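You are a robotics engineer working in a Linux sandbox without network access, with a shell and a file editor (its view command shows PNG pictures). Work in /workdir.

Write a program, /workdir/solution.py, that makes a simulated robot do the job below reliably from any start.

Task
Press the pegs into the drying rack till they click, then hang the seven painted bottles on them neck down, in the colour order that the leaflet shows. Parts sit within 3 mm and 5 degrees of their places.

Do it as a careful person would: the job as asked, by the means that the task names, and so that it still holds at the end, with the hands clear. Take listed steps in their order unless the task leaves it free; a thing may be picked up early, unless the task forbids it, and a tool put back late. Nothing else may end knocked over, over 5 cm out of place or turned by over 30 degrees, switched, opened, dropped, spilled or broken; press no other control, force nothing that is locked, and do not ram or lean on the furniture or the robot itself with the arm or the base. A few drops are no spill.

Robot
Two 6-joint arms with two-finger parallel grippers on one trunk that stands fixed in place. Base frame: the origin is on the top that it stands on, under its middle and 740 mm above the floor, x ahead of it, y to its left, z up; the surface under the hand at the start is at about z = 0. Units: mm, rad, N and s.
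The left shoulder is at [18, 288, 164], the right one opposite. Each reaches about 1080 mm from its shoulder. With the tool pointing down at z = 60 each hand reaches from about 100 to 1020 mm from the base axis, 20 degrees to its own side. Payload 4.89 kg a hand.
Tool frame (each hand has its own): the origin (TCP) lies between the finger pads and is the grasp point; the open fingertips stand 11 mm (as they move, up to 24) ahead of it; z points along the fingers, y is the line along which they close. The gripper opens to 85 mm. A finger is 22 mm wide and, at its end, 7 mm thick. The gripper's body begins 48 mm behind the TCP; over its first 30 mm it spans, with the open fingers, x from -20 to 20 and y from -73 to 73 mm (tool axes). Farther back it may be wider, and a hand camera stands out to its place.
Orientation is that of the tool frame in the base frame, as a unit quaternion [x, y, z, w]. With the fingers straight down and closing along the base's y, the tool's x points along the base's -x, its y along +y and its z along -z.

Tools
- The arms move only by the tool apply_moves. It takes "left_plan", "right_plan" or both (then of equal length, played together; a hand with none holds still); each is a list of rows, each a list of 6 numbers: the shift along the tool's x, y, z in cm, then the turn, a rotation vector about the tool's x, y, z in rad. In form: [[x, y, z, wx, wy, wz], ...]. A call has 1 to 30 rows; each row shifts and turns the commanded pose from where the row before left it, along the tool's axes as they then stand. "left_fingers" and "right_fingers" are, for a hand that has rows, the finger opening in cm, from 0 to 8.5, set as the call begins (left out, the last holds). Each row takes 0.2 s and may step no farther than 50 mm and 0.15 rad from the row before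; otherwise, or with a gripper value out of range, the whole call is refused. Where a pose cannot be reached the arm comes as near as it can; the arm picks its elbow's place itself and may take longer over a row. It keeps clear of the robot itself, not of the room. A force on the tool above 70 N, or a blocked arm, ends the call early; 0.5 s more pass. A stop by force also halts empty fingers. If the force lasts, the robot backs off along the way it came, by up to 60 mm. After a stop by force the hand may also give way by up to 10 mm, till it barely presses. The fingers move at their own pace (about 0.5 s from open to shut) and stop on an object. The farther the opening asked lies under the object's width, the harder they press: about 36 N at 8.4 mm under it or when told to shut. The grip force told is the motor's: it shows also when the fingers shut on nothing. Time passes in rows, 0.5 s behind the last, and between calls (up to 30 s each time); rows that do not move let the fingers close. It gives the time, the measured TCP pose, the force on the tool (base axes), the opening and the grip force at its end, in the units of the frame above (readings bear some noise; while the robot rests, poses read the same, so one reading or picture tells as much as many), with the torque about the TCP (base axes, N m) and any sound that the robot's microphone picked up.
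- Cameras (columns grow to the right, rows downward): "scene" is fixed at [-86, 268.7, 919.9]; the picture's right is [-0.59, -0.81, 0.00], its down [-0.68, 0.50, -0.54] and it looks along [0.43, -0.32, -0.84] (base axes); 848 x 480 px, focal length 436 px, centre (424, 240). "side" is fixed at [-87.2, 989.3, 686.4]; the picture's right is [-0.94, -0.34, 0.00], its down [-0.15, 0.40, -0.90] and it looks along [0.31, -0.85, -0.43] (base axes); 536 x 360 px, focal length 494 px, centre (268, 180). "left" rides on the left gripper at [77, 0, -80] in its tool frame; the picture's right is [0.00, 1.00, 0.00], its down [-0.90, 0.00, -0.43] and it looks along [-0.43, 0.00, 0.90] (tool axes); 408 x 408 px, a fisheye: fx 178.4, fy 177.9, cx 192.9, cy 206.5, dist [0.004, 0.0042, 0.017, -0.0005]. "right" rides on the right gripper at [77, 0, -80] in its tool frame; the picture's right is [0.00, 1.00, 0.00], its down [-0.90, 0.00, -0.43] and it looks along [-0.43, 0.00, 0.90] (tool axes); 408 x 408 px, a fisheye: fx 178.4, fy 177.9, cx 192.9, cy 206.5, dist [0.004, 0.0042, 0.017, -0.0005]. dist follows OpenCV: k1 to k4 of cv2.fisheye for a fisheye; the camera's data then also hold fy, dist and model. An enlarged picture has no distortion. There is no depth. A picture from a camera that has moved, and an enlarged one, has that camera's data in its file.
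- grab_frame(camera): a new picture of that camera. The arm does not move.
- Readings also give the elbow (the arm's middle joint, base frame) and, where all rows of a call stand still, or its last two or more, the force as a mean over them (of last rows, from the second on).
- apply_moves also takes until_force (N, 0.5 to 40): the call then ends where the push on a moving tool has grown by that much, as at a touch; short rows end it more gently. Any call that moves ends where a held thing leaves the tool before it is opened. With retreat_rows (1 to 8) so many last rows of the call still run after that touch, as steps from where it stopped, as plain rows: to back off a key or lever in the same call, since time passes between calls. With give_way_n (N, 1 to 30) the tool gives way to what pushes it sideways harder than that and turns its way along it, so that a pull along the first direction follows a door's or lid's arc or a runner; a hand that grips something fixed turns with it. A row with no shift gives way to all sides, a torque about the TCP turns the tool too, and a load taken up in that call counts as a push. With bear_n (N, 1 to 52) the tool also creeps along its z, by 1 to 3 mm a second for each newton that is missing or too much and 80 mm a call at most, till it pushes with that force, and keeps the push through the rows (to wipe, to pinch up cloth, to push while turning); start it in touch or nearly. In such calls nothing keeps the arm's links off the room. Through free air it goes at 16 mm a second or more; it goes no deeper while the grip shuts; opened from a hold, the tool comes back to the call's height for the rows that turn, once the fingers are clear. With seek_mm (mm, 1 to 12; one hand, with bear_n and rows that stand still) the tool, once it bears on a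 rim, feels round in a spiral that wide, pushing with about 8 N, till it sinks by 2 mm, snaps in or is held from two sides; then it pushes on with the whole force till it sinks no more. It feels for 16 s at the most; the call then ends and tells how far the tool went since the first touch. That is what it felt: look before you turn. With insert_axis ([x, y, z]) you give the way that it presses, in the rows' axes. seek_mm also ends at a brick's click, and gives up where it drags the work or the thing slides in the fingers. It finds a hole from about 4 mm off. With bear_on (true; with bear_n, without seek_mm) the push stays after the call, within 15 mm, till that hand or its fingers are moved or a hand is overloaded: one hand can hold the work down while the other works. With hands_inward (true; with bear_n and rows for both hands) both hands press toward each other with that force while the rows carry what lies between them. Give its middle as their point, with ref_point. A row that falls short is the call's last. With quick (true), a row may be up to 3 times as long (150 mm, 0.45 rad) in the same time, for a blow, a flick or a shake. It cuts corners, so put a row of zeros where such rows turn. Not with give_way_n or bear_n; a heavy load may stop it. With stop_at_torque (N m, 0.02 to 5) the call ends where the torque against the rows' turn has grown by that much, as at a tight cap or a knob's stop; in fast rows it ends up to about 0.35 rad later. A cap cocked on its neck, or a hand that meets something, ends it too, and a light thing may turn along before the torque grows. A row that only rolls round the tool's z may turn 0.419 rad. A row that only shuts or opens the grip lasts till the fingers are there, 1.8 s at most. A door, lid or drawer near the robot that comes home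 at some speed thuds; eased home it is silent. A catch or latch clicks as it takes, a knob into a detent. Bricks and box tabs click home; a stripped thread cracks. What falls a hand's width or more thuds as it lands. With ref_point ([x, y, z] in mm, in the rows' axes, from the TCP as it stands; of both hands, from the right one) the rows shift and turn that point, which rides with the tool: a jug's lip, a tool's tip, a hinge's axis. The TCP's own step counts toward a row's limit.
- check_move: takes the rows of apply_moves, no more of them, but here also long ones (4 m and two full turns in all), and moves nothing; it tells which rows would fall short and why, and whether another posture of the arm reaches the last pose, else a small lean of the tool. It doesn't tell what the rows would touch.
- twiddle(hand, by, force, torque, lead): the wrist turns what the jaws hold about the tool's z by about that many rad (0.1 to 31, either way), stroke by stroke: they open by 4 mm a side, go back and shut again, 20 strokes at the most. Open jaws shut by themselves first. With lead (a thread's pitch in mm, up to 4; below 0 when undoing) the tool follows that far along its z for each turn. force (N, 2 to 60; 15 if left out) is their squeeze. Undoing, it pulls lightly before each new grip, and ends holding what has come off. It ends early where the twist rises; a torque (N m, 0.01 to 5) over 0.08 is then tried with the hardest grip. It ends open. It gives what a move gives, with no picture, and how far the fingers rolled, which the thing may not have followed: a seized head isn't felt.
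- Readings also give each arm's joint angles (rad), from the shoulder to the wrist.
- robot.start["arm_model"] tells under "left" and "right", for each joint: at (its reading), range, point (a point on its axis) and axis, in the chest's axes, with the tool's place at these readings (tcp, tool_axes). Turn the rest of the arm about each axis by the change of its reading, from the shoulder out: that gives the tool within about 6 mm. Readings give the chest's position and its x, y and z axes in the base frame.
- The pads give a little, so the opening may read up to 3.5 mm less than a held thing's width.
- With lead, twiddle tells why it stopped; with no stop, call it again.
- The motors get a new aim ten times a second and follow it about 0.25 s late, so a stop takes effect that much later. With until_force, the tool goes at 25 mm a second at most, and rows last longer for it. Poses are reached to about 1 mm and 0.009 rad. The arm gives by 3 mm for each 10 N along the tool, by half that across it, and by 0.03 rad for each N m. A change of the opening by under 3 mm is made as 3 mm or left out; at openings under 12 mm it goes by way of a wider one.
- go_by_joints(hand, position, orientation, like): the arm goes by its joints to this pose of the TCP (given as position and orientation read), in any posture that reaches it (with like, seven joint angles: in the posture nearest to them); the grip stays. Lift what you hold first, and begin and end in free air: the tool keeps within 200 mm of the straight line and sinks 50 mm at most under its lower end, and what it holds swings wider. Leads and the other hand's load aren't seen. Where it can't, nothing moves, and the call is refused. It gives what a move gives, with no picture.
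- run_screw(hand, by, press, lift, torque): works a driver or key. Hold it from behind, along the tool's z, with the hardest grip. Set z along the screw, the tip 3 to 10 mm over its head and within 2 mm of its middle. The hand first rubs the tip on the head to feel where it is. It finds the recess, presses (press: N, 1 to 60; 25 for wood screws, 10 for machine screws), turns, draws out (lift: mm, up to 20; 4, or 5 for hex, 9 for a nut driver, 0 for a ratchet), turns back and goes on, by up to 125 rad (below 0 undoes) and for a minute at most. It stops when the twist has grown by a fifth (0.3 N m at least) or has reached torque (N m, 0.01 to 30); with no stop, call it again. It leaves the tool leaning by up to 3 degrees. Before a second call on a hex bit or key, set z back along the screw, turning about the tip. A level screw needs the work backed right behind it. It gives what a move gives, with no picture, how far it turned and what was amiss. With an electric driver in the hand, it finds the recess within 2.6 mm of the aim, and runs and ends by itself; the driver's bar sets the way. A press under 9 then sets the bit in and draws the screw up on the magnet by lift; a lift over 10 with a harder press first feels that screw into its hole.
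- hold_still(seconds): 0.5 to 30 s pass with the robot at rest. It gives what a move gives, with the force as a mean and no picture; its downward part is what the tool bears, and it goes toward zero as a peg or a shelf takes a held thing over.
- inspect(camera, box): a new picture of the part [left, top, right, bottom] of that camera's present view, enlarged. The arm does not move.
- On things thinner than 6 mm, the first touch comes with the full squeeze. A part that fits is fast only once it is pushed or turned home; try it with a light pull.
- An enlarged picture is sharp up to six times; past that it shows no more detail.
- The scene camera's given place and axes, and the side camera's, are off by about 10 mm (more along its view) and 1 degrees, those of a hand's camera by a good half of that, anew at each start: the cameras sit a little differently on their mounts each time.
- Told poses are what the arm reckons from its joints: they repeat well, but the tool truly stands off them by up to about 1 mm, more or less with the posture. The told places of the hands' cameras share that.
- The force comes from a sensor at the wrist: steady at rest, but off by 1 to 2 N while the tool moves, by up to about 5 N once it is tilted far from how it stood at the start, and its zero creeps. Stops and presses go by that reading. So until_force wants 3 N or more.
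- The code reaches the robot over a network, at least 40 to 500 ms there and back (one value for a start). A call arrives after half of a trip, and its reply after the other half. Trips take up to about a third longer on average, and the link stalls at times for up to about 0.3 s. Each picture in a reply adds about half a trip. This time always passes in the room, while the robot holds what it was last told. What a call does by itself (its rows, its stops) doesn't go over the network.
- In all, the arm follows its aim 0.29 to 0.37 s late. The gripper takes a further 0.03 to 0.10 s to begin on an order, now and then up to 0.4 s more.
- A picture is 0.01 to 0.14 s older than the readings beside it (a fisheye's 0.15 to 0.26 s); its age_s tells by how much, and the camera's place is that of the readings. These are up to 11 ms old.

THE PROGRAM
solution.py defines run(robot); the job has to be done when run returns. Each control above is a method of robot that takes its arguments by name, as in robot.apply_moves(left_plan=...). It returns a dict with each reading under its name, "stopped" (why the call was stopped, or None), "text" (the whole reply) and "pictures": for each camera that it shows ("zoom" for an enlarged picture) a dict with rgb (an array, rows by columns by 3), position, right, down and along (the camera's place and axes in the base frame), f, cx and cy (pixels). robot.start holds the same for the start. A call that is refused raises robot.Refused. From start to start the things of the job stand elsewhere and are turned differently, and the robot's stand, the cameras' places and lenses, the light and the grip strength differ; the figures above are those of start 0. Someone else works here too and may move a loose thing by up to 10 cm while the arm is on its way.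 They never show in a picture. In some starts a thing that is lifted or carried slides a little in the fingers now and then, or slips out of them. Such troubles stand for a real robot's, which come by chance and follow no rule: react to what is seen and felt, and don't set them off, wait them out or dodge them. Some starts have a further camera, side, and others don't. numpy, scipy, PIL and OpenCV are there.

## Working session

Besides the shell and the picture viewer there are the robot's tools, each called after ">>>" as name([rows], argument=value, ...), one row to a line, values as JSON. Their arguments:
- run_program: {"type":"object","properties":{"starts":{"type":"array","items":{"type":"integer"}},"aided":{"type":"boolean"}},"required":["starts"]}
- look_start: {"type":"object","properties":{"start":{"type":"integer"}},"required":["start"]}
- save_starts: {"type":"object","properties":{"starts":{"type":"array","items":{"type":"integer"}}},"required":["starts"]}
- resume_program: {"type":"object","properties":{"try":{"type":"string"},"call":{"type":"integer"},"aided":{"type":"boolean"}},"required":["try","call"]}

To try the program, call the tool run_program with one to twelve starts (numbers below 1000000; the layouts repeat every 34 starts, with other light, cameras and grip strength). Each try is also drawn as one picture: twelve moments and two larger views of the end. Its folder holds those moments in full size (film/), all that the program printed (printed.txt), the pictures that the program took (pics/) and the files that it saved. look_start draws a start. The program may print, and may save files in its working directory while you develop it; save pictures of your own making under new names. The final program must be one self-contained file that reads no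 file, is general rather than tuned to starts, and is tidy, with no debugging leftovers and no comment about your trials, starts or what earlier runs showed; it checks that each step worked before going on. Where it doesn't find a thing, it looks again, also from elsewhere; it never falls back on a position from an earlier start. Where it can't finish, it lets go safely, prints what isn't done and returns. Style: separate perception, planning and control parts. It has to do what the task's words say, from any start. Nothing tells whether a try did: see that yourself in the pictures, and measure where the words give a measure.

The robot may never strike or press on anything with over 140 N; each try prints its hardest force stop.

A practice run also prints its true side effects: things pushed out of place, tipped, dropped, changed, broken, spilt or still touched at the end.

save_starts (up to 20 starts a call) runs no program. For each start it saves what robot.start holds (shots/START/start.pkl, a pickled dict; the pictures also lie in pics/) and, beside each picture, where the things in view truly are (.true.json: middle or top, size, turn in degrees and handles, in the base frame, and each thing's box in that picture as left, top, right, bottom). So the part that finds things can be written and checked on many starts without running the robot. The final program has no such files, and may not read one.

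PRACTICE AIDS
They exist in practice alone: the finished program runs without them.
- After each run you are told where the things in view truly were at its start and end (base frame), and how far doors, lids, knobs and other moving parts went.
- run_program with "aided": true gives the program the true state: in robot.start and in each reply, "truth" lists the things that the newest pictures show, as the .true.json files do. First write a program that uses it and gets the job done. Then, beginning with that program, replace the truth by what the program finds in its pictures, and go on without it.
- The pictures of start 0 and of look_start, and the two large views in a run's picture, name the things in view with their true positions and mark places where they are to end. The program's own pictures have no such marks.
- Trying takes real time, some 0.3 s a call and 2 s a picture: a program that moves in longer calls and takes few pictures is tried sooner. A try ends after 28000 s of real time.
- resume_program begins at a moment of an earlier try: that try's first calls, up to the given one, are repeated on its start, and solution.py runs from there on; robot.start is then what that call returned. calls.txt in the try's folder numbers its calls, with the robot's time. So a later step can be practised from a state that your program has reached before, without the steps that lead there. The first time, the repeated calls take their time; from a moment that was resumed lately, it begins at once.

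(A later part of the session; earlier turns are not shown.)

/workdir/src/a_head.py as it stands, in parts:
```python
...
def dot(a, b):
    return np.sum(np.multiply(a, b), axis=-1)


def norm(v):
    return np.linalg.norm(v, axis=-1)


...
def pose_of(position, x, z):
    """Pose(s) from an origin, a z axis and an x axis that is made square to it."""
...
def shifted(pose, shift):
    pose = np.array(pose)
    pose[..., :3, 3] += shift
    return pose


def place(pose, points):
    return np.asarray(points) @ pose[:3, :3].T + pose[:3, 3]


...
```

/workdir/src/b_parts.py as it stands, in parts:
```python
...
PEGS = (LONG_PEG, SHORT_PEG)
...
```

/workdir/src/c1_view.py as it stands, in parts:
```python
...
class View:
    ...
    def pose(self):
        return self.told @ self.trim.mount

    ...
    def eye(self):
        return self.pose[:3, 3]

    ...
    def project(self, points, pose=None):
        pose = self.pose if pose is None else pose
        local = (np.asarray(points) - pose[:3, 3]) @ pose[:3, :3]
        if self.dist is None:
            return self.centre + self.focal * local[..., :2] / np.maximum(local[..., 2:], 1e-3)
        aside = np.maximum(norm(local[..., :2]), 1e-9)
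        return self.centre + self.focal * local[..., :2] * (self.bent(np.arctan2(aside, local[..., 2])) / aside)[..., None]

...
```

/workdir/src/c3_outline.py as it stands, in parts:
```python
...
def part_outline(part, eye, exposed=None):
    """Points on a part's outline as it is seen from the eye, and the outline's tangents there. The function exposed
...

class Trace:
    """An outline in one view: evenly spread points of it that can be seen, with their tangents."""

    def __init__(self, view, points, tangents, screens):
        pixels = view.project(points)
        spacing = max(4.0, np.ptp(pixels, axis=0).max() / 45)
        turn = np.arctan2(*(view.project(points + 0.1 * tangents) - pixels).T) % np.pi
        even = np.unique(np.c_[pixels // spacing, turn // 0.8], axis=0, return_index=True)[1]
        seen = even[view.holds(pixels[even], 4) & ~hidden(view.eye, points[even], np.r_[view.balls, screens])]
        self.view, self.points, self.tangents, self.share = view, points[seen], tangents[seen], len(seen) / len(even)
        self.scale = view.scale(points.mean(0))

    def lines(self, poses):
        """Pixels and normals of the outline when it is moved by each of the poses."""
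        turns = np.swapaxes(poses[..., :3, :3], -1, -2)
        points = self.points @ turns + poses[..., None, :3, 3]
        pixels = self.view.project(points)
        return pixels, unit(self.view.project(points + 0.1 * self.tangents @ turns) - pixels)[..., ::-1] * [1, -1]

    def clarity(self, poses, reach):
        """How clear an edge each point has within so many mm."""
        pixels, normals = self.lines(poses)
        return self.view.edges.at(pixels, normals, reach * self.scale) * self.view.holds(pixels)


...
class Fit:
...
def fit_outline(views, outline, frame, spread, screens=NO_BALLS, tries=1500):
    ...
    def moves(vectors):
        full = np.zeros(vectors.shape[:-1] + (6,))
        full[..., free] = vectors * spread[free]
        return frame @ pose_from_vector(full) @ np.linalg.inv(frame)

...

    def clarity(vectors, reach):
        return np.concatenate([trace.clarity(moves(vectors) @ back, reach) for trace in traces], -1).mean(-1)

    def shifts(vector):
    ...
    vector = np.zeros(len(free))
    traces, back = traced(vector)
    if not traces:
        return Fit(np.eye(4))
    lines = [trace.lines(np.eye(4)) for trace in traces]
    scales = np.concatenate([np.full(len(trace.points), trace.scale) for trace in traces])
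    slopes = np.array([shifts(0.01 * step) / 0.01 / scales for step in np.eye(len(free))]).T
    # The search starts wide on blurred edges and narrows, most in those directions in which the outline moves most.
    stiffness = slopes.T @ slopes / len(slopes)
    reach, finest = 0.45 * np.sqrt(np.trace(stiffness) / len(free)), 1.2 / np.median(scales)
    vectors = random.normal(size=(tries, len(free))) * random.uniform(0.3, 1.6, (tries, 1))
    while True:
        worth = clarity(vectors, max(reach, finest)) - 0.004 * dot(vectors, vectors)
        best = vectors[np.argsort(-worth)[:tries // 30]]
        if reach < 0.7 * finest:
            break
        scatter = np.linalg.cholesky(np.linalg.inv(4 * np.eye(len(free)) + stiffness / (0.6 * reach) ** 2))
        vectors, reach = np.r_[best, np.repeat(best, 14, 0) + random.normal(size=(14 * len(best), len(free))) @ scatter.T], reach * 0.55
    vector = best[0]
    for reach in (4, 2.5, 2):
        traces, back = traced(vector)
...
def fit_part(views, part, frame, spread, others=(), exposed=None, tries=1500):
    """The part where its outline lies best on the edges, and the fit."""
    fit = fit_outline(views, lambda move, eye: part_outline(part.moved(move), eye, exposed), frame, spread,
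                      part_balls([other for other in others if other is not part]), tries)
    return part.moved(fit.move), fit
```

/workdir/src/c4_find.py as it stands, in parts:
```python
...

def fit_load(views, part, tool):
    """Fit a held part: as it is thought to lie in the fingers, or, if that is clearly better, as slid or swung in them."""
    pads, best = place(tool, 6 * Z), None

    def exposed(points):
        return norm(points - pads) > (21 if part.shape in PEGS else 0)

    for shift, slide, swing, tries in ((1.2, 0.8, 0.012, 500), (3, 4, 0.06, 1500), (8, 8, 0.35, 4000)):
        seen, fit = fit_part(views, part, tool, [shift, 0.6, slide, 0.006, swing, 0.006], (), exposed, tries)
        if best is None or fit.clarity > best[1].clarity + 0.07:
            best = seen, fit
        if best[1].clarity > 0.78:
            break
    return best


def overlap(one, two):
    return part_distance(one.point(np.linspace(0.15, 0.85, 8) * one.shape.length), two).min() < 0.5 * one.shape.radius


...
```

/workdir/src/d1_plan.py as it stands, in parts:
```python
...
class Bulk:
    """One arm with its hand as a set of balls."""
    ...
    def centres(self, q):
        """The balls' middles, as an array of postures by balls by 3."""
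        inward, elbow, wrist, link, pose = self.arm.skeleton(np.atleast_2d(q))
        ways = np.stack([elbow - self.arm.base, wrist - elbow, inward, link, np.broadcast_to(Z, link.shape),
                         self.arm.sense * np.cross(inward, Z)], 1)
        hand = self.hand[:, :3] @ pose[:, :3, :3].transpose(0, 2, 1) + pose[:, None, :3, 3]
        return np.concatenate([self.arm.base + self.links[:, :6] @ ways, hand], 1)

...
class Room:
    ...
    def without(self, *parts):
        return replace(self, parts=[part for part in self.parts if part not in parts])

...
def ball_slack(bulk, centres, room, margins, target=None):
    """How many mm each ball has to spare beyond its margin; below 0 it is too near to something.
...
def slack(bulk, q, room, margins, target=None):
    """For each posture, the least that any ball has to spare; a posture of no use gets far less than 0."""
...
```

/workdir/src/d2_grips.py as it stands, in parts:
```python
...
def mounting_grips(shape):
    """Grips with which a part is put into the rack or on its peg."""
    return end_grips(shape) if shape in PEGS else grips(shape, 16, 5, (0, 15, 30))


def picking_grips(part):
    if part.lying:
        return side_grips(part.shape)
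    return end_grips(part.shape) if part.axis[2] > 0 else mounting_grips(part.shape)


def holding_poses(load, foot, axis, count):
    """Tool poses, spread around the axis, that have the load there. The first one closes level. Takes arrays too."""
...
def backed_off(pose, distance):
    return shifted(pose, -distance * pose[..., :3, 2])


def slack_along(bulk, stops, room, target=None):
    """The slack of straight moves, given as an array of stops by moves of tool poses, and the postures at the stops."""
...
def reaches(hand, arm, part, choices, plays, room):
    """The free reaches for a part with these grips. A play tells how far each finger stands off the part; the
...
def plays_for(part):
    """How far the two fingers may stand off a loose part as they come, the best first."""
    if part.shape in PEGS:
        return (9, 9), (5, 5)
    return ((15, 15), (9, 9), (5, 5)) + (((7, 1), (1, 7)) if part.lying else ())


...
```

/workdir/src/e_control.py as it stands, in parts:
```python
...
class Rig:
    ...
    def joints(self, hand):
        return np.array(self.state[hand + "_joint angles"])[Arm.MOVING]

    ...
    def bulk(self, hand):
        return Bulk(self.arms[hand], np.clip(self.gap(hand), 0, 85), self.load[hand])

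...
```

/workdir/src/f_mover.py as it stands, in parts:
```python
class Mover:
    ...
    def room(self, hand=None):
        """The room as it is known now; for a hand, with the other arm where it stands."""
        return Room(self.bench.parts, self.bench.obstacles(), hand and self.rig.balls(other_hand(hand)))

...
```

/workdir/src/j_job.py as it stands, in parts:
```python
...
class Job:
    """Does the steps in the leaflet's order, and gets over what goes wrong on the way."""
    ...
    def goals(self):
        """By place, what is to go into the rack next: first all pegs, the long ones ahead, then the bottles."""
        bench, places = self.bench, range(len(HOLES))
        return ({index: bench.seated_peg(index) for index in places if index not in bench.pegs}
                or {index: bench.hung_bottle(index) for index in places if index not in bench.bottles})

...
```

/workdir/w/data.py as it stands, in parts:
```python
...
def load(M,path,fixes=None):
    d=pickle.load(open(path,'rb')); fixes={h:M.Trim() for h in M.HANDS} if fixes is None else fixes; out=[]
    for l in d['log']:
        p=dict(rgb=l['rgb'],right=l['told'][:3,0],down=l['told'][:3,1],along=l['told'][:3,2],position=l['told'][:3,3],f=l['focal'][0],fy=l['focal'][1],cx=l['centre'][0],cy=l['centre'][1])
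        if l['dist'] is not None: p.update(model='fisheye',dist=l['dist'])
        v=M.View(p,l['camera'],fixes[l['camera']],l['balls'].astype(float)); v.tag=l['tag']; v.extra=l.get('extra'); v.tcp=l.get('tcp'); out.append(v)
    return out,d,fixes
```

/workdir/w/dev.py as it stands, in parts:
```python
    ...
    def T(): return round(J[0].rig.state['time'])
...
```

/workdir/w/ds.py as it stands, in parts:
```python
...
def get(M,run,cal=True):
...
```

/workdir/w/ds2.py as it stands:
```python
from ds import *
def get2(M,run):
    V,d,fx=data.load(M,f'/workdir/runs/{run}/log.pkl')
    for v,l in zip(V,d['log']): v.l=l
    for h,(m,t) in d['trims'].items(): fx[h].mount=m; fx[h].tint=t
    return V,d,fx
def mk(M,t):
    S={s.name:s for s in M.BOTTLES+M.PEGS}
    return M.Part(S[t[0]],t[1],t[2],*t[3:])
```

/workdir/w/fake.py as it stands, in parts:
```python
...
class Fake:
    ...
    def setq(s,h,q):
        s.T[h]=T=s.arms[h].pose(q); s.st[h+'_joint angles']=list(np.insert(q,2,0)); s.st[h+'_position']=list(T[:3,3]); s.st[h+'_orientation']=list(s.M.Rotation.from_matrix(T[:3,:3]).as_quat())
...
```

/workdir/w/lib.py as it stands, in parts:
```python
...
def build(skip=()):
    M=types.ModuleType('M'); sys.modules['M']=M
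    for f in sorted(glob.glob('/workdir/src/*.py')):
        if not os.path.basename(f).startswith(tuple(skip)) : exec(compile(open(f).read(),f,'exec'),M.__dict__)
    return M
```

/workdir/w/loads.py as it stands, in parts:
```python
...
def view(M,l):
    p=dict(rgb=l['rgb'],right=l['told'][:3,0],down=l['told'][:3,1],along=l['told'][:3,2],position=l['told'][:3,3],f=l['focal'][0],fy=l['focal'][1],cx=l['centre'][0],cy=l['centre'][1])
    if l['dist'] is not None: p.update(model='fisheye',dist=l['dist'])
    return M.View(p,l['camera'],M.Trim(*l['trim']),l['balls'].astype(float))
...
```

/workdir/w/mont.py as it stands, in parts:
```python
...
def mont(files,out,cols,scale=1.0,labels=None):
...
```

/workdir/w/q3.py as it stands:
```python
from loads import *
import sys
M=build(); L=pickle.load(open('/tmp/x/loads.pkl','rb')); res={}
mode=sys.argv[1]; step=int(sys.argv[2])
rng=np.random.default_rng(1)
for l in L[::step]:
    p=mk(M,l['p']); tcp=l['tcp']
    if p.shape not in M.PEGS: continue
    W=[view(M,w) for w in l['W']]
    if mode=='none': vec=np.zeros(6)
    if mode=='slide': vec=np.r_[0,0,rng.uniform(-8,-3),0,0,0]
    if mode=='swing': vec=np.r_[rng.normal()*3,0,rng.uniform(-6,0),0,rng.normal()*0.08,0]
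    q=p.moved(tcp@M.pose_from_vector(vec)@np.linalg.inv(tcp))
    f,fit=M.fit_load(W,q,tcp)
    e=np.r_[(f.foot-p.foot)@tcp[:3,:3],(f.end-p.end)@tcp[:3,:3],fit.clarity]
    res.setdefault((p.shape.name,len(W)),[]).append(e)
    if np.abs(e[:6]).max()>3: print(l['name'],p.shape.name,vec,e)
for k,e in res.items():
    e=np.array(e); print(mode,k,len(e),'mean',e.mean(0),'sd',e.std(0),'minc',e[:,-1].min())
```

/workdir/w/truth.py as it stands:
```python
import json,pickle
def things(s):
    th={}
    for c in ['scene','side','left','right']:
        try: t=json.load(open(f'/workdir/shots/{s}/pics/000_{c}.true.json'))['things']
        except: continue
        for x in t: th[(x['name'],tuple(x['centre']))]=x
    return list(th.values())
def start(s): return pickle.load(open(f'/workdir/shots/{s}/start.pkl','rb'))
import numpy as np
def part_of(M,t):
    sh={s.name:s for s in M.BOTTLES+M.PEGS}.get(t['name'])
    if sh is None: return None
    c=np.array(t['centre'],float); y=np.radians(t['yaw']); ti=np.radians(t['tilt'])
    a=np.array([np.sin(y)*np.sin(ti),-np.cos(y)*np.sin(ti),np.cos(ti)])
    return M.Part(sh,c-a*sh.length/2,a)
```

```bash
cd /workdir; cp -r src /tmp/x/src_012; python - <<'E'
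p='src/c3_outline.py'; s=open(p).read()
s=s.replace('''    def clarity(vectors, reach):
        return np.concatenate([trace.clarity(moves(vectors) @ back, reach) for trace in traces], -1).mean(-1)
''','''    def clarity(vectors, reach, weights=None):
        each = np.concatenate([trace.clarity(moves(vectors) @ back, reach) for trace in traces], -1)
        return np.average(each, -1, weights)
''')
s=s.replace('''    stiffness = slopes.T @ slopes / len(slopes)
''','''    # The few points that alone tell some direction, such as those at a peg's tip, count more in it.
    stiffness = slopes.T @ slopes / len(slopes)
    leverage = dot(slopes @ np.linalg.inv(stiffness + 0.03 * np.eye(len(free))), slopes)
''')
s=s.replace("worth = clarity(vectors, max(reach, finest)) -","worth = clarity(vectors, max(reach, finest), leverage + LEV * leverage.mean()) -")
s=s.replace("class Trace:","LEV = 0.5\n\n\nclass Trace:")
open(p,'w').write(s)
p='src/c4_find.py'; s=open(p).read()
a=s.index('def fit_load'); b=s.index('def overlap')
s=s[:a]+'''def fit_load(views, part, tool):
    """Fit a held part as it is thought to lie in the fingers or, where that is clearly better, as slid along its axis,
    or as shifted and swung between the pads."""
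    pads, best = place(tool, 6 * Z), None
    frame = pose_of(pads, np.cross(tool[:3, 1], part.axis), part.axis)

    def exposed(points):
        return norm(points - pads) > (21 if part.shape in PEGS else 0)

    for shift, slide, swing, gain in ((1.0, 0.8, 0.008, 0), (1.0, 5, 0.008, 0.02), (4, 4, 0.06, 0.08), (8, 8, 0.35, 0.1)):
        seen, fit = fit_part(views, part, frame, [shift, 0.6, slide, 0.005, swing, 0.005], (), exposed, int(450 * (shift + 1)))
        if best is None or fit.clarity > best[1].clarity + gain:
            best = seen, fit
        if best[1].clarity > 0.8:
            break
    return best


'''+s[b:]
open(p,'w').write(s)
E
cd w; (python q3.py none 2 > /tmp/x/a.txt &  python q3.py slide 3 > /tmp/x/b.txt; wait); python q3.py swing 4 > /tmp/x/c.txt; cat /tmp/x/[abc].txt
```

```text
011_start47 41 long peg [0. 0. 0. 0. 0. 0.] [ 4.62  0.35 -0.66 -0.7   0.43 -0.58  0.82]
011_start55 41 long peg [0. 0. 0. 0. 0. 0.] [ 4.94 -0.26  0.95 -1.08 -0.01  1.06  0.84]
none ('long peg', 1) 55 mean [-0.04  0.04  0.07 -0.19  0.09  0.07  0.79] sd [1.04 0.52 0.48 0.36 0.38 0.48 0.05] minc 0.6599215686274511
none ('short peg', 1) 74 mean [-0.17 -0.07  0.01 -0.17  0.01  0.01  0.75] sd [0.74 0.67 0.49 0.59 0.54 0.49 0.07] minc 0.4473651960784314
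011_start37 52 short peg [ 0.    0.   -7.59  0.    0.    0.  ] [ 1.58  0.48 -3.08  3.32  0.37 -2.6   0.65]
011_start36 53 short peg [ 0.    0.   -4.63  0.    0.    0.  ] [ 0.85  0.03 -3.81  1.07  0.08 -3.75  0.65]
slide ('long peg', 1) 37 mean [-0.1  -0.02 -0.04  0.02  0.04 -0.05  0.79] sd [0.47 0.53 0.82 0.38 0.41 0.81 0.07] minc 0.641123476417594
slide ('short peg', 1) 50 mean [ 0.01 -0.03 -0.16  0.08  0.01 -0.15  0.75] sd [0.64 0.67 1.14 0.72 0.56 1.11 0.08] minc 0.43498288204170554
011_start40 44 long peg [-3.91  0.   -4.13  0.    0.04  0.  ] [ 0.42 -0.08  4.57 -4.38  0.1   4.64  0.82]
011_start42 53 short peg [-8.13  0.   -1.65  0.   -0.01  0.  ] [-9.21 -0.25  6.13 -7.38 -0.18  6.14  0.75]
011_start47 41 long peg [ 6.13  0.   -0.5   0.    0.05  0.  ] [ 5.13  0.24 -2.01  1.18  0.4  -1.97  0.82]
011_start47 67 short peg [ 1.78  0.   -1.9   0.    0.03  0.  ] [ 4.56 -0.35 -1.83  1.11  0.01 -1.79  0.84]
011_start51 43 long peg [-2.45  0.   -1.19  0.   -0.04  0.  ] [-7.25 -0.68 -0.48 -0.54 -0.23 -0.34  0.7 ]
011_start51 63 short peg [-3.32  0.   -4.31  0.   -0.04  0.  ] [-7.37 -1.08  0.77 -2.45 -0.74  0.86  0.73]
011_start64 45 long peg [-0.    0.   -4.1   0.    0.04  0.  ] [ 4.86 -0.21 -0.71 -0.73  0.06 -0.62  0.84]
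011_start64 56 short peg [-0.78  0.   -3.47  0.   -0.18  0.  ] [-2.33 -1.2   0.51 -3.14 -1.05  0.51  0.68]
011_start64 61 short peg [-0.42  0.   -3.72  0.   -0.11  0.  ] [-5.82 -1.01 -0.62 -0.15 -0.96 -0.5   0.75]
011_start67 41 long peg [ 1.    0.   -3.41  0.    0.07  0.  ] [ 5.98 -0.17 -0.55  1.09  0.22 -0.48  0.81]
011_start67 52 short peg [ 1.15  0.   -4.82  0.   -0.12  0.  ] [ 2.16  0.67 -1.97  4.4   0.61 -1.95  0.74]
011_start67 57 short peg [ 5.26  0.   -4.46  0.   -0.06  0.  ] [ 1.58  0.5  -2.32  3.66  0.45 -2.3   0.81]
011_start37 40 long peg [ 0.1   0.   -3.74  0.   -0.06  0.  ] [-7.7   1.49 -1.93  1.23  0.44 -1.68  0.79]
011_start37 45 long peg [ 1.41  0.   -3.26  0.    0.05  0.  ] [ 3.8  -0.38 -0.21  0.25 -0.02 -0.17  0.88]
011_start37 51 short peg [ 4.57  0.   -1.64  0.   -0.2   0.  ] [-0.14  0.57 -4.86  3.88  0.41 -3.72  0.49]
011_start37 61 short peg [-3.75  0.   -4.3   0.   -0.07  0.  ] [ 5.    0.96  2.19 -0.52  0.61  0.83  0.73]
011_start34 44 long peg [-1.22  0.   -1.25  0.   -0.01  0.  ] [-3.56  0.52  0.97 -1.12  0.61  0.99  0.71]
011_start34 49 long peg [-2.53  0.   -0.49  0.   -0.08  0.  ] [-13.26   0.5   -0.13  -0.98   0.48   0.33   0.7 ]
011_start34 60 short peg [ 4.37  0.   -5.2   0.   -0.    0.  ] [-0.25  0.14 -4.02  2.85  0.17 -3.99  0.56]
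011_start34 65 short peg [ 1.53  0.   -4.23  0.   -0.02  0.  ] [-0.59  0.49 -3.35  1.62  0.41 -3.33  0.74]
011_start48 43 long peg [ 1.28  0.   -5.11  0.   -0.09  0.  ] [-0.33  0.87 -1.1   3.63  0.41 -1.06  0.7 ]
011_start48 53 short peg [-2.7   0.   -3.65  0.    0.13  0.  ] [ 5.12 -0.38  0.72 -1.71 -0.13  0.89  0.76]
011_start36 41 long peg [-1.89  0.   -3.63  0.    0.06  0.  ] [ 5.65  0.12  1.42 -2.8   0.29  1.64  0.81]
011_start36 47 long peg [ 1.99  0.   -0.07  0.    0.02  0.  ] [ 3.32  0.1  -0.53  0.71  0.22 -0.51  0.67]
011_start61 51 short peg [ 8.61  0.   -0.91  0.   -0.09  0.  ] [ 1.12  0.6  -3.49  4.71  0.51 -3.44  0.7 ]
011_start61 61 short peg [ 0.51  0.   -5.84  0.    0.1   0.  ] [ 4.84 -0.88 -1.46  2.27 -0.71 -1.44  0.61]
swing ('long peg', 1) 27 mean [-0.31  0.13  0.27 -0.51  0.17  0.33  0.77] sd [4.21 0.48 1.42 1.75 0.28 1.4  0.06] minc 0.6663570691434468
swing ('short peg', 1) 37 mean [-0.06 -0.15 -0.75  0.56 -0.08 -0.73  0.73] sd [2.87 0.64 2.01 2.28 0.5  1.91 0.08] minc 0.49499484004127964
```

```bash
cd /workdir/w; cat > q5.py <<'E'
from loads import *
import sys
M=build(); L=pickle.load(open('/tmp/x/loads.pkl','rb')); ims=[]
for l in L:
    if l['name'] not in ('011_start47 41','011_start55 41','011_start67 41','011_start61 64'): continue
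    p=mk(M,l['p']); tcp=l['tcp']; W=[view(M,w) for w in l['W']]; v=W[0]
    f,fit=M.fit_load(W,p,tcp); c=v.project(p.foot).round().astype(int)
    im=cv2.resize(v.rgb[...,::-1],None,fx=4,fy=4,interpolation=cv2.INTER_CUBIC); raw=im.copy()
    for q,col in ((p,(0,255,0)),(f,(0,0,255))):
        tr=M.Trace(v,*M.part_outline(q,v.eye),np.zeros((0,4)))
        for x in v.project(tr.points): cv2.circle(im,tuple(int(a) for a in ((x+0.5)*4).round()),2,col,-1)
    sl=np.s_[max(0,c[1]*4-140):c[1]*4+260,c[0]*4-100:c[0]*4+100]
    ims+=[raw[sl],im[sl]]
mont.mont(ims,'a.png',8,1.0)
E
python q5.py
```

```text
(no output)
```

View /workdir/w/a.png

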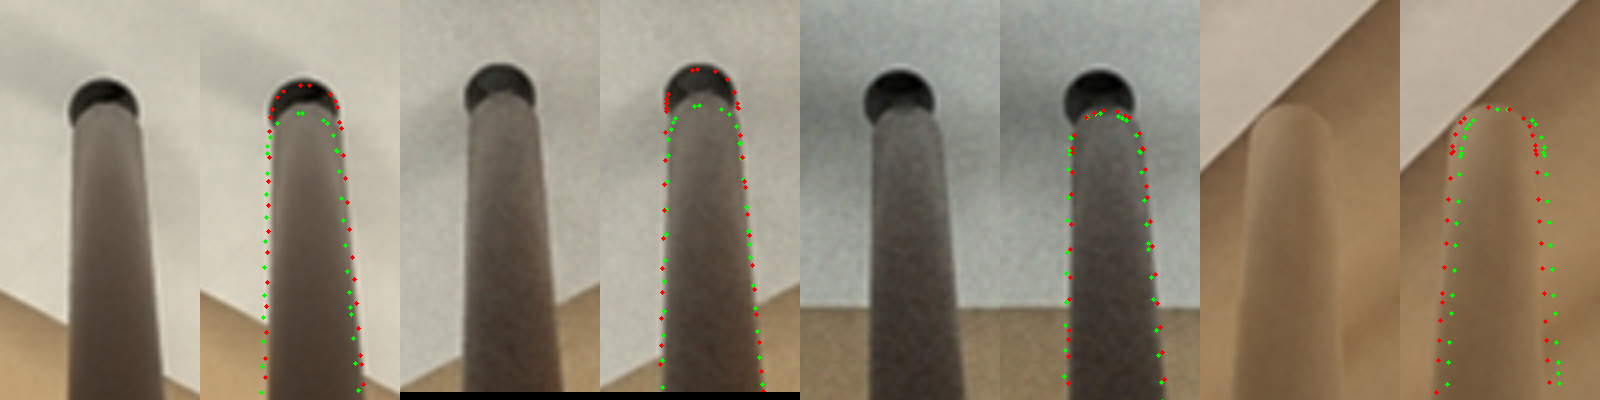

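```bash
cd /workdir/w; cat > q6.py <<'E'
from ds2 import *
import sys
M=build()
for run in sys.argv[1:]:
    V,d,fx=get2(M,run); last=None
    for i,v in enumerate(V):
        if v.tag=='confirm': first=True
        if v.tag!='load' or v.camera not in v.l['held']: continue
        p=mk(M,v.l['held'][v.camera])
        if p.shape not in M.PEGS or not first: continue
        first=False
        f,fit=M.fit_load([v],p,v.tcp); R=v.tcp[:3,:3]
        print(run,i,p.shape.name,'%.2f'%fit.clarity,(f.foot-p.foot)@R,(f.end-p.end)@R)
E
python q6.py 012_start70 012_start76 012_start81; head -30 ../runs/012_start81/calls.txt | cut -c1-220; grep -n -c check_move ../runs/012_start81/calls.txt
```

```text
012_start70 36 long peg 0.80 [-0.28  1.08 -0.61] [-0.88  0.82 -0.61]
012_start70 42 long peg 0.81 [-0.88  0.7  -0.71] [-1.18  0.66 -0.71]
012_start70 48 long peg 0.79 [-0.47  1.05 -0.36] [-0.64  0.79 -0.36]
012_start70 52 short peg 0.72 [-0.14 -0.7  -2.34] [ 0.45 -0.41 -2.18]
012_start70 56 short peg 0.83 [ 0.01  0.3  -0.13] [-0.21  0.03 -0.13]
012_start70 60 short peg 0.76 [ 1.14 -1.46  0.44] [ 0.86 -0.94  0.44]
012_start70 66 short peg 0.82 [-0.28 -1.19 -0.55] [-0.74 -1.   -0.55]
012_start76 36 long peg 0.86 [-1.04 -0.37 -0.12] [-0.45 -0.16 -0.12]
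012_start76 44 long peg 0.87 [-1.28  0.31 -0.36] [-0.75  0.44 -0.36]
012_start76 48 long peg 0.88 [-0.33  0.09 -0.5 ] [-0.74  0.2  -0.5 ]
012_start76 134 short peg 0.82 [0.1  0.25 0.21] [0.2  0.19 0.21]
012_start76 138 short peg 0.77 [-0.73  0.21  0.05] [-0.26  0.38  0.05]
012_start76 142 short peg 0.80 [-0.55  0.52 -0.11] [-0.33  0.49 -0.11]
012_start76 146 short peg 0.87 [-0.72  0.55  0.16] [-0.14  0.63  0.16]
012_start81 84 long peg 0.82 [-0.1  -0.12  0.39] [ 0.34 -0.13  0.39]
012_start81 90 long peg 0.81 [-0.39 -0.78  0.49] [ 0.37 -0.44  0.49]
012_start81 96 long peg 0.79 [-0.31 -0.46  0.11] [-0.07 -0.41  0.11]
012_start81 100 short peg 0.74 [0.44 0.81 0.02] [0.27 0.64 0.02]
012_start81 104 short peg 0.80 [ 0.48  0.54 -0.26] [-0.07  0.33 -0.26]
012_start81 108 short peg 0.81 [-0.58  0.84 -0.55] [-0.8   0.5  -0.55]
012_start81 112 short peg 0.84 [-0.49  0.84  0.  ] [-0.42  0.83  0.  ]
1 0.2 s check_move
2 3.2 s apply_moves
3 3.4 s inspect
4 3.8 s inspect
5 4.2 s inspect
6 4.5 s inspect
7 4.9 s check_move
8 7.6 s apply_moves
9 7.8 s inspect
10 8.2 s inspect
11 8.5 s inspect
12 8.9 s inspect
13 9.2 s check_move
14 12.3 s apply_moves
15 12.6 s inspect
16 12.9 s inspect
17 13.2 s inspect
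18 13.6 s inspect
19 13.9 s check_move
20 16.6 s apply_moves
21 16.9 s inspect
22 17.2 s inspect
23 17.6 s inspect
24 17.9 s inspect
25 18.3 s check_move
26 20.9 s apply_moves
27 21.1 s inspect
28 21.5 s inspect
29 21.9 s inspect
30 22.3 s inspect
314
```

```bash
cd /workdir/w; cat t9.py fake.py
```

```text
# kinematic run of the real Job with perception replaced by the truth
import sys,time,io,contextlib,os
from ds import *
from fake import Fake
from truth import things
for n in map(int,sys.argv[1:]):
    M=build(); th=things(n); P=truth_parts(M,th); rack=true_rack(M,th)
    pegs=sorted([p for p in P if p.shape in M.PEGS],key=lambda p:p.foot[1]); bc=np.mean([p.middle for p in pegs],0)-[110,0,0]
    bot=[p for p in P if p.shape in M.BOTTLES]
    for p in bot:
        if p.lying and p.axis@(p.middle-bc)<0: p.foot,p.axis=p.end,-p.axis
    order='black pink black pink white blue pink'.split(); rnd=np.random.default_rng(n)
    for sh,cols in ((M.CORDIAL,order[:3]),(M.MINI,order[3:])):
        for p,c in zip([p for p in bot if p.shape is sh],rnd.permutation(cols)): p.colour=str(c)
    L=([t for t in th if 'leaflet' in t['name'] and 'drying' in t['name']]+[dict(centre=[rack[0,3]+335,rack[1,3]-90,133],yaw=-90)])[0]
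    f=M.heading(np.radians(L['yaw']+90)); left=np.cross(M.Z,f); up=np.cos(0.54)*M.Z+np.sin(0.54)*f
    plan=M.pose_of(np.array(L['centre'])*[1,1,0]-96*f+64.5*up-126*left,up,np.cross(up,left))
    M.find_rack=lambda v:rack; M.bottle_guesses=lambda v,r:list(bot); M.rack_tint=lambda v,r:np.zeros(3); cal=[]
    def calibrate(V,r,t): cal.append(len(V)); return rack,dict(left=9,right=9)
    M.calibrate=calibrate; M.find_holder=lambda v,r:np.array([p.foot for p in pegs]); M.standing_pegs=lambda v,s:list(pegs); M.find_plan=lambda v,s:plan
    M.read_plan=lambda *a:order; M.find_bottles=lambda v,r:list(bot)
    S=M.Scout; S.second_look=lambda s,v,p:p; S.confirm=lambda s,h,p:(pegs.remove(p) if p in pegs else bot.remove(p)) or p; S.measure_load=lambda *a,**k:None; S.sight_place=lambda *a:np.zeros(3); S.hanging_at=lambda s,v,i:s.bench.hung_bottle(i)
    la=S.look_around; looks=[]
    def look(s,*a): r=la(s,*a); looks.append(len(r)); return r
    S.look_around=look
    t=time.time(); fk=Fake(n,M); o=io.StringIO()
    with contextlib.redirect_stdout(o): M.run(fk)
    print(n,round(fk.st['time']),fk.calls,round(time.time()-t),looks,o.getvalue().replace('All pegs are pressed home and all bottles hang.\n','OK')[:500].replace('\n',' | '),flush=True)
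"""kinematic stand-in for the robot, to try planning offline"""
import sys,copy; sys.path.insert(0,'/workdir/w')
import numpy as np
from truth import start,things
class Fake:
    class Refused(Exception): pass
    def __init__(s,n,M):
        s.M=M; s.n=n; s.start=start(n); s.start['truth']=things(n); s.st={k:v for k,v in s.start.items() if k not in('pictures',)}
        s.arms={h:M.Arm(s.start['arm_model'][h],np.array(s.start['chest position'])) for h in M.HANDS}; s.calls=0
        s.T={h:s.arms[h].pose(np.array(s.st[h+'_joint angles'])[M.Arm.MOVING]) for h in M.HANDS}
        s.mount={h:np.linalg.inv(s.T[h])@M.View(s.start['pictures'][h],h,M.Trim(),None).told for h in M.HANDS}
    def setq(s,h,q):
        s.T[h]=T=s.arms[h].pose(q); s.st[h+'_joint angles']=list(np.insert(q,2,0)); s.st[h+'_position']=list(T[:3,3]); s.st[h+'_orientation']=list(s.M.Rotation.from_matrix(T[:3,:3]).as_quat())
    def apply_moves(s,**k):
        s.calls+=1
        for h in s.M.HANDS:
            if h+'_plan' in k:
                rows=k[h+'_plan']; assert 1<=len(rows)<=30,len(rows); T=s.T[h]
                for r in rows:
                    r=np.array(r); assert np.linalg.norm(r[:3])<=5 and np.linalg.norm(r[3:])<=0.15,r
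                    T=T@s.M.pose_from_vector(r*[10,10,10,1,1,1])
                if np.abs(rows).max()>1e-9: s.setq(h,s.arms[h].joints(T))
                s.st['time']+=0.2*len(rows)+0.7
                if h+'_fingers' in k:
                    g=k[h+'_fingers']*10
                    if g==0 and len(rows)==3: g=sys._getframe(3).f_locals.get('width',0)
                    s.st[h+'_finger_gap']=g
        s.st['text']='heard: snap' if 'bear_n' in k else '';s.st['stopped']=None
        if 0: pass
        return dict(s.st)
    def go_by_joints(s,hand,position,orientation,like):
        s.setq(hand,np.array(like)[s.M.Arm.MOVING]); s.st['time']+=1.5; return dict(s.st)
    def pic(s,h):
        p=dict(s.start['pictures'][h]); C=s.T[h]@s.mount[h]; p['right'],p['down'],p['along'],p['position']=C[:3].T; return p
    def grab_frame(s,camera): return dict(pictures={camera:s.pic(camera)})
    def inspect(s,camera,box): return dict(pictures={'zoom':s.pic(camera)})
    def check_move(s,**k): return dict(text='every row is in reach')
```

```bash
cd /workdir; awk '$2>372 && $2<412' runs/012_start81/calls.txt | tr '\n' ';'; echo; awk '$2>706 && $2<752' runs/012_start81/calls.txt | tr '\n' ';'; echo; cat w/truth.py; cd w; python t9.py 13 4 21
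```

```text
247 374.2 s apply_moves;248 374.4 s grab_frame;249 374.8 s inspect;250 376.5 s apply_moves;251 380.6 s apply_moves;252 382.3 s apply_moves;253 385.3 s apply_moves;254 385.6 s check_move;255 388.9 s apply_moves;256 389.2 s check_move;257 389.4 s check_move;258 389.7 s check_move;259 391.0 s apply_moves;260 391.2 s check_move;261 391.5 s check_move;262 391.8 s check_move;263 394.1 s apply_moves;264 394.5 s check_move;265 394.9 s check_move;266 395.2 s check_move;267 396.4 s apply_moves;268 396.8 s check_move;269 397.2 s check_move;270 397.5 s check_move;271 398.8 s apply_moves;272 399.1 s check_move;273 404.0 s apply_moves;274 409.0 s apply_moves;
424 707.4 s apply_moves;425 709.6 s apply_moves;426 711.7 s check_move;427 717.0 s apply_moves;428 718.9 s check_move;429 720.2 s apply_moves;430 723.9 s check_move;431 725.2 s apply_moves;432 727.2 s check_move;433 728.4 s apply_moves;434 732.0 s check_move;435 733.3 s apply_moves;436 733.6 s check_move;437 734.1 s check_move;438 734.4 s check_move;439 735.9 s apply_moves;440 736.1 s check_move;441 736.7 s check_move;442 738.7 s check_move;443 740.0 s apply_moves;444 740.3 s check_move;445 740.6 s check_move;446 740.9 s check_move;447 742.2 s apply_moves;448 742.5 s check_move;449 743.0 s check_move;450 745.0 s check_move;451 750.9 s apply_moves;452 751.1 s grab_frame;453 751.5 s inspect;
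import json,pickle
def things(s):
    th={}
    for c in ['scene','side','left','right']:
        try: t=json.load(open(f'/workdir/shots/{s}/pics/000_{c}.true.json'))['things']
        except: continue
        for x in t: th[(x['name'],tuple(x['centre']))]=x
    return list(th.values())
def start(s): return pickle.load(open(f'/workdir/shots/{s}/start.pkl','rb'))
import numpy as np
def part_of(M,t):
    sh={s.name:s for s in M.BOTTLES+M.PEGS}.get(t['name'])
    if sh is None: return None
    c=np.array(t['centre'],float); y=np.radians(t['yaw']); ti=np.radians(t['tilt'])
    a=np.array([np.sin(y)*np.sin(ti),-np.cos(y)*np.sin(ti),np.cos(ti)])
    return M.Part(sh,c-a*sh.length/2,a)
13 782 290 38 [5, 5, 3] Setback: there is no free way for the left arm. | OK
4 928 334 30 [5, 5] Setback: no part that is wanted next is in reach. | Setback: no part that is wanted next is in reach. | Setback: no part that is wanted next is in reach. | Setback: no part that is wanted next is in reach. | Setback: no part that is wanted next is in reach. | Setback: no part that is wanted next is in reach. | Setback: no part that is wanted next is in reach. | Setback: no part that is wanted next is in reach. | Setback: no part that is wanted next is in reach. | Setback: no part that is wanted next is in reach. | 
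21 886 330 26 [5, 5] Setback: no part that is wanted next is in reach. | Setback: no part that is wanted next is in reach. | Setback: no part that is wanted next is in reach. | Setback: no part that is wanted next is in reach. | Setback: no part that is wanted next is in reach. | Setback: no part that is wanted next is in reach. | Setback: no part that is wanted next is in reach. | Setback: no part that is wanted next is in reach. | Setback: no part that is wanted next is in reach. | Setback: no part that is wanted next is in reach. | 
```

```bash
cd /workdir/w; python - <<'E'
s=open('t9.py').read()
s=s.replace("    t=time.time(); fk=Fake(n,M)","    if os.environ.get('HOOK'): exec(open(os.environ['HOOK']).read())\n    t=time.time(); fk=Fake(n,M)")
open('t9.py','w').write(s)
s=open('fake.py').read()
s=s.replace("s.st['stopped']=None\n","s.st['stopped']=None\n        if 'until_force' in k and sys._getframe(3).f_code.co_name in('press_peg','hang_bottle'):\n            h=[h for h in s.M.HANDS if h+'_plan' in k][0]; back=8 if sys._getframe(3).f_code.co_name=='hang_bottle' else 6\n            s.setq(h,s.arms[h].joints(s.M.shifted(s.T[h],back*s.M.Z))); s.st['stopped']='touch'\n")
open('fake.py','w').write(s)
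E
cat > h1.py <<'E'
fw=M.find_way
def find_way(bulk,start,goal,room,**k):
    r=fw(bulk,start,goal,room,**k)
    if r is None:
        c=bulk.centres([start,goal]); sp=M.ball_slack(bulk,c,room,M.PASSING); sp2=M.ball_slack(bulk,c,M.replace(room,other=None),M.PASSING)
        print('NOWAY',bulk.arm.base,start,goal,bulk.arm.pose(goal)[:3,3],bulk.arm.pans,[ (g,sp[:,bulk.group==g].min(1),sp2[:,bulk.group==g].min(1)) for g in range(6)],file=sys.stderr)
    return r
M.find_way=find_way
ne=M.Job.next_errand
def next_errand(s):
    try: return ne(s)
    except M.Moved:
        print('NOERRAND',[(str(p),p.middle,p.axis) for p in s.bench.loose],[a.pans for a in s.rig.arms.values()],file=sys.stderr)
        for i,g in s.goals().items():
            print(i,g,[(h,len(M.reaches(h,s.rig.arms[h],g,M.mounting_grips(g.shape),M.MOUNTING_PLAYS,s.mover.room().without(g)))) for h in M.HANDS],file=sys.stderr)
        for p in s.bench.loose:
            print(p,[(h,len(M.reaches(h,s.rig.arms[h],p,M.picking_grips(p),M.plays_for(p),s.mover.room().without(p)))) for h in M.HANDS],file=sys.stderr)
        raise SystemExit
M.Job.next_errand=next_errand
E
(HOOK=h1.py python t9.py 13 > /tmp/x/a.txt 2>&1 & HOOK=h1.py python t9.py 4 > /tmp/x/b.txt 2>&1;  HOOK=h1.py python t9.py 21 > /tmp/x/c.txt 2>&1; wait); cat /tmp/x/[abc].txt | cut -c1-900
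```

```text
NOWAY [  59.9 -420.2  164.1] [1.49 0.71 0.84 1.37 2.13 0.69] [ 1.   -0.3   1.2   0.9   1.57  0.69] [  99.15 -111.04  571.61] (np.float64(-2.97206), np.float64(2.97206)) [(0, array([89.1, 89.1]), array([89.1, 89.1])), (1, array([ 20.87, 121.7 ]), array([ 20.87, 121.7 ])), (2, array([ -9.5 , 200.41]), array([ 96.6 , 262.01])), (3, array([  7.03, 133.23]), array([153.68, 216.96])), (4, array([-25.4 ,  68.79]), array([ 6.1 , 92.24])), (5, array([  0.98, 100.68]), array([  1.25, 162.78]))]
NOWAY [ 59.9 419.8 164.1] [ 0.32 -0.42  2.17  1.75  1.57  2.15] [1.48 0.55 1.53 1.96 1.94 1.42] [  69.6  -216.53  100.51] (np.float64(-0.8566513345816761), np.float64(2.97206)) [(0, array([89.1, 89.1]), array([89.1, 89.1])), (1, array([119.95,  76.08]), array([119.95,  76.08])), (2, array([287.03,   9.75]), array([287.03,  74.16])), (3, array([181.32,  33.96]), array([181.32,  39.62])), (4, array([ 61.34, -41.95]), array([ 61.34, -41.95])), (5, array([ 23.23, -76.37]), array([ 23.23, -76.37]))]
NOWAY [ 59.9 419.8 164.1] [ 0.32 -0.42  2.17  1.75  1.57  2.15] [1.48 0.55 1.53 1.96 1.94 1.42] [  69.6  -216.53  100.51] (np.float64(-0.8566513345816761), np.float64(2.97206)) [(0, array([89.1, 89.1]), array([89.1, 89.1])), (1, array([119.95,  76.08]), array([119.95,  76.08])), (2, array([287.03,   9.75]), array([287.03,  74.16])), (3, array([181.32,  33.96]), array([181.32,  39.62])), (4, array([ 61.34, -41.95]), array([ 61.34, -41.95])), (5, array([ 23.23, -76.37]), array([ 23.23, -76.37]))]
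NOWAY [  59.9 -420.2  164.1] [-0.9  -0.3   1.65  1.35  1.57  0.96] [ 0.05 -0.3   1.65  1.35  1.57  0.96] [ 409.51 -268.52  413.84] (np.float64(-2.97206), np.float64(2.97206)) [(0, array([74.42, 69.36]), array([74.42, 69.36])), (1, array([-46.18,   0.65]), array([121.7, 121.7])), (2, array([ 88.25, 152.65]), array([268.2 , 322.73])), (3, array([233.93, 144.62]), array([233.93, 233.93])), (4, array([96.53, 96.53]), array([96.53, 96.53])), (5, array([183.56, 183.56]), array([183.56, 183.56]))]
NOWAY [  59.9 -420.2  164.1] [-0.9  -0.3   1.65  1.35  1.57  0.96] [ 0.05 -0.3   1.2   0.9   1.57  0.96] [ 334.21 -272.29  571.61] (np.float64(-2.97206), np.float64(2.97206)) [(0, array([74.42, 69.36]), array([74.42, 69.36])), (1, array([-46.18,   0.65]), array([121.7, 121.7])), (2, array([ 88.25, 172.45]), array([268.2 , 322.16])), (3, array([233.93, 227.16]), array([233.93, 238.37])), (4, array([96.53, 96.53]), array([96.53, 96.53])), (5, array([183.56, 183.56]), array([183.56, 183.56]))]
NOWAY [  59.9 -420.2  164.1] [-0.9  -0.3   1.65  1.35  1.57  0.96] [ 0.5  -0.3   1.2   0.9   1.57  0.96] [ 242.57 -167.7   571.61] (np.float64(-2.97206), np.float64(2.97206)) [(0, array([74.42, 89.1 ]), array([74.42, 89.1 ])), (1, array([-46.18,  58.33]), array([121.7, 121.7])), (2, array([ 88.25, 186.9 ]), array([268.2, 355.1])), (3, array([233.93, 194.62]), array([233.93, 238.37])), (4, array([96.53, 78.7 ]), array([96.53, 96.53])), (5, array([183.56,  64.49]), array([183.56, 183.56]))]
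13 781 290 39 [5, 5, 3] Setback: there is no free way for the left arm. | OK
NOWAY [ 59.9 420.  163.9] [ 1.55  0.53  1.26  1.36  2.28 -1.96] [1.19 0.63 1.02 1.23 1.89 0.24] [ 242.1  -193.75  226.87] (np.float64(-2.97206), np.float64(2.97206)) [(0, array([88.9, 88.9]), array([88.9, 88.9])), (1, array([88.81, 64.87]), array([88.81, 64.87])), (2, array([ 31.71, -88.11]), array([ 71.54, 198.78])), (3, array([-28.15,  -6.9 ]), array([ 64.88, 196.3 ])), (4, array([-75.53,  45.82]), array([39.69, 52.17])), (5, array([ 0.16, 29.09]), array([49.55, 29.09]))]
NOWAY [ 59.9 420.  163.9] [ 1.55  0.53  1.26  1.36  2.28 -1.96] [1.19 0.63 1.02 1.23 1.89 0.24] [ 242.1  -193.75  226.87] (np.float64(-2.97206), np.float64(2.97206)) [(0, array([88.9, 88.9]), array([88.9, 88.9])), (1, array([88.81, 64.87]), array([88.81, 64.87])), (2, array([ 31.71, -88.11]), array([ 71.54, 198.78])), (3, array([-28.15,  -6.9 ]), array([ 64.88, 196.3 ])), (4, array([-75.53,  45.82]), array([39.69, 52.17])), (5, array([ 0.16, 29.09]), array([49.55, 29.09]))]
NOERRAND [('white mini bottle', array([ 138., -310.,   20.]), array([-1.  , -0.05,  0.  ]))] [(np.float64(-2.97206), np.float64(2.97206)), (np.float64(-2.97206), np.float64(2.97206))]
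4 white mini bottle [('left', 32), ('right', 31)]
white mini bottle [('left', 0), ('right', 0)]
NOERRAND [('white mini bottle', array([ 147., -675.,   20.]), array([-1.  , -0.03, -0.  ]))] [(np.float64(-2.97206), np.float64(2.97206)), (np.float64(-0.5949883221476512), np.float64(2.97206))]
4 white mini bottle [('left', 32), ('right', 30)]
white mini bottle [('left', 0), ('right', 0)]
```

```bash
cd /workdir/w; cat > h2.py <<'E'
ne=M.Job.next_errand
def next_errand(s):
    try: return ne(s)
    except M.Moved:
        p=s.bench.loose[0]; room=M.replace(s.mover.room().without(p),floor=0)
        for h in M.HANDS:
          arm=s.rig.arms[h]
          for grip in M.picking_grips(p):
            poses=M.holding_poses(grip.load,p.foot,p.axis,36); poses=poses[(poses[:,2,2]<-0.5)&(np.abs(poses[:,2,1])<0.55)]
            B=M.Bulk(arm,grip.width,grip.load); row=[]
            for up in (0,30,80,140,170,200):
                q=arm.joints(M.shifted(poses,up*M.Z)); row.append(M.slack(B,q,room,M.WORKING))
            row=np.array(row); back=M.slack_along(M.Bulk(arm,grip.width+10),[M.backed_off(poses,k*75) for k in (0,.2,.5,1)],room,p)[0]
            for i in np.flatnonzero((row[0]>=0)): print(h,grip.height,grip.load.axis,poses[i,:3,2],row[:,i],back[i].round(1),arm.joints(poses[i]),file=sys.stderr)
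        raise SystemExit
M.Job.next_errand=next_errand
E
(HOOK=h2.py python t9.py 4 > /tmp/x/b.txt 2>&1 &  HOOK=h2.py python t9.py 21 > /tmp/x/c.txt 2>&1; wait); wc -l /tmp/x/[bc].txt; for f in b c; do grep -v -- "-1000.0 " /tmp/x/$f.txt | cut -c1-190 | head -24; echo; done
```

```text
0 /tmp/x/b.txt
0 /tmp/x/c.txt
0 total
```

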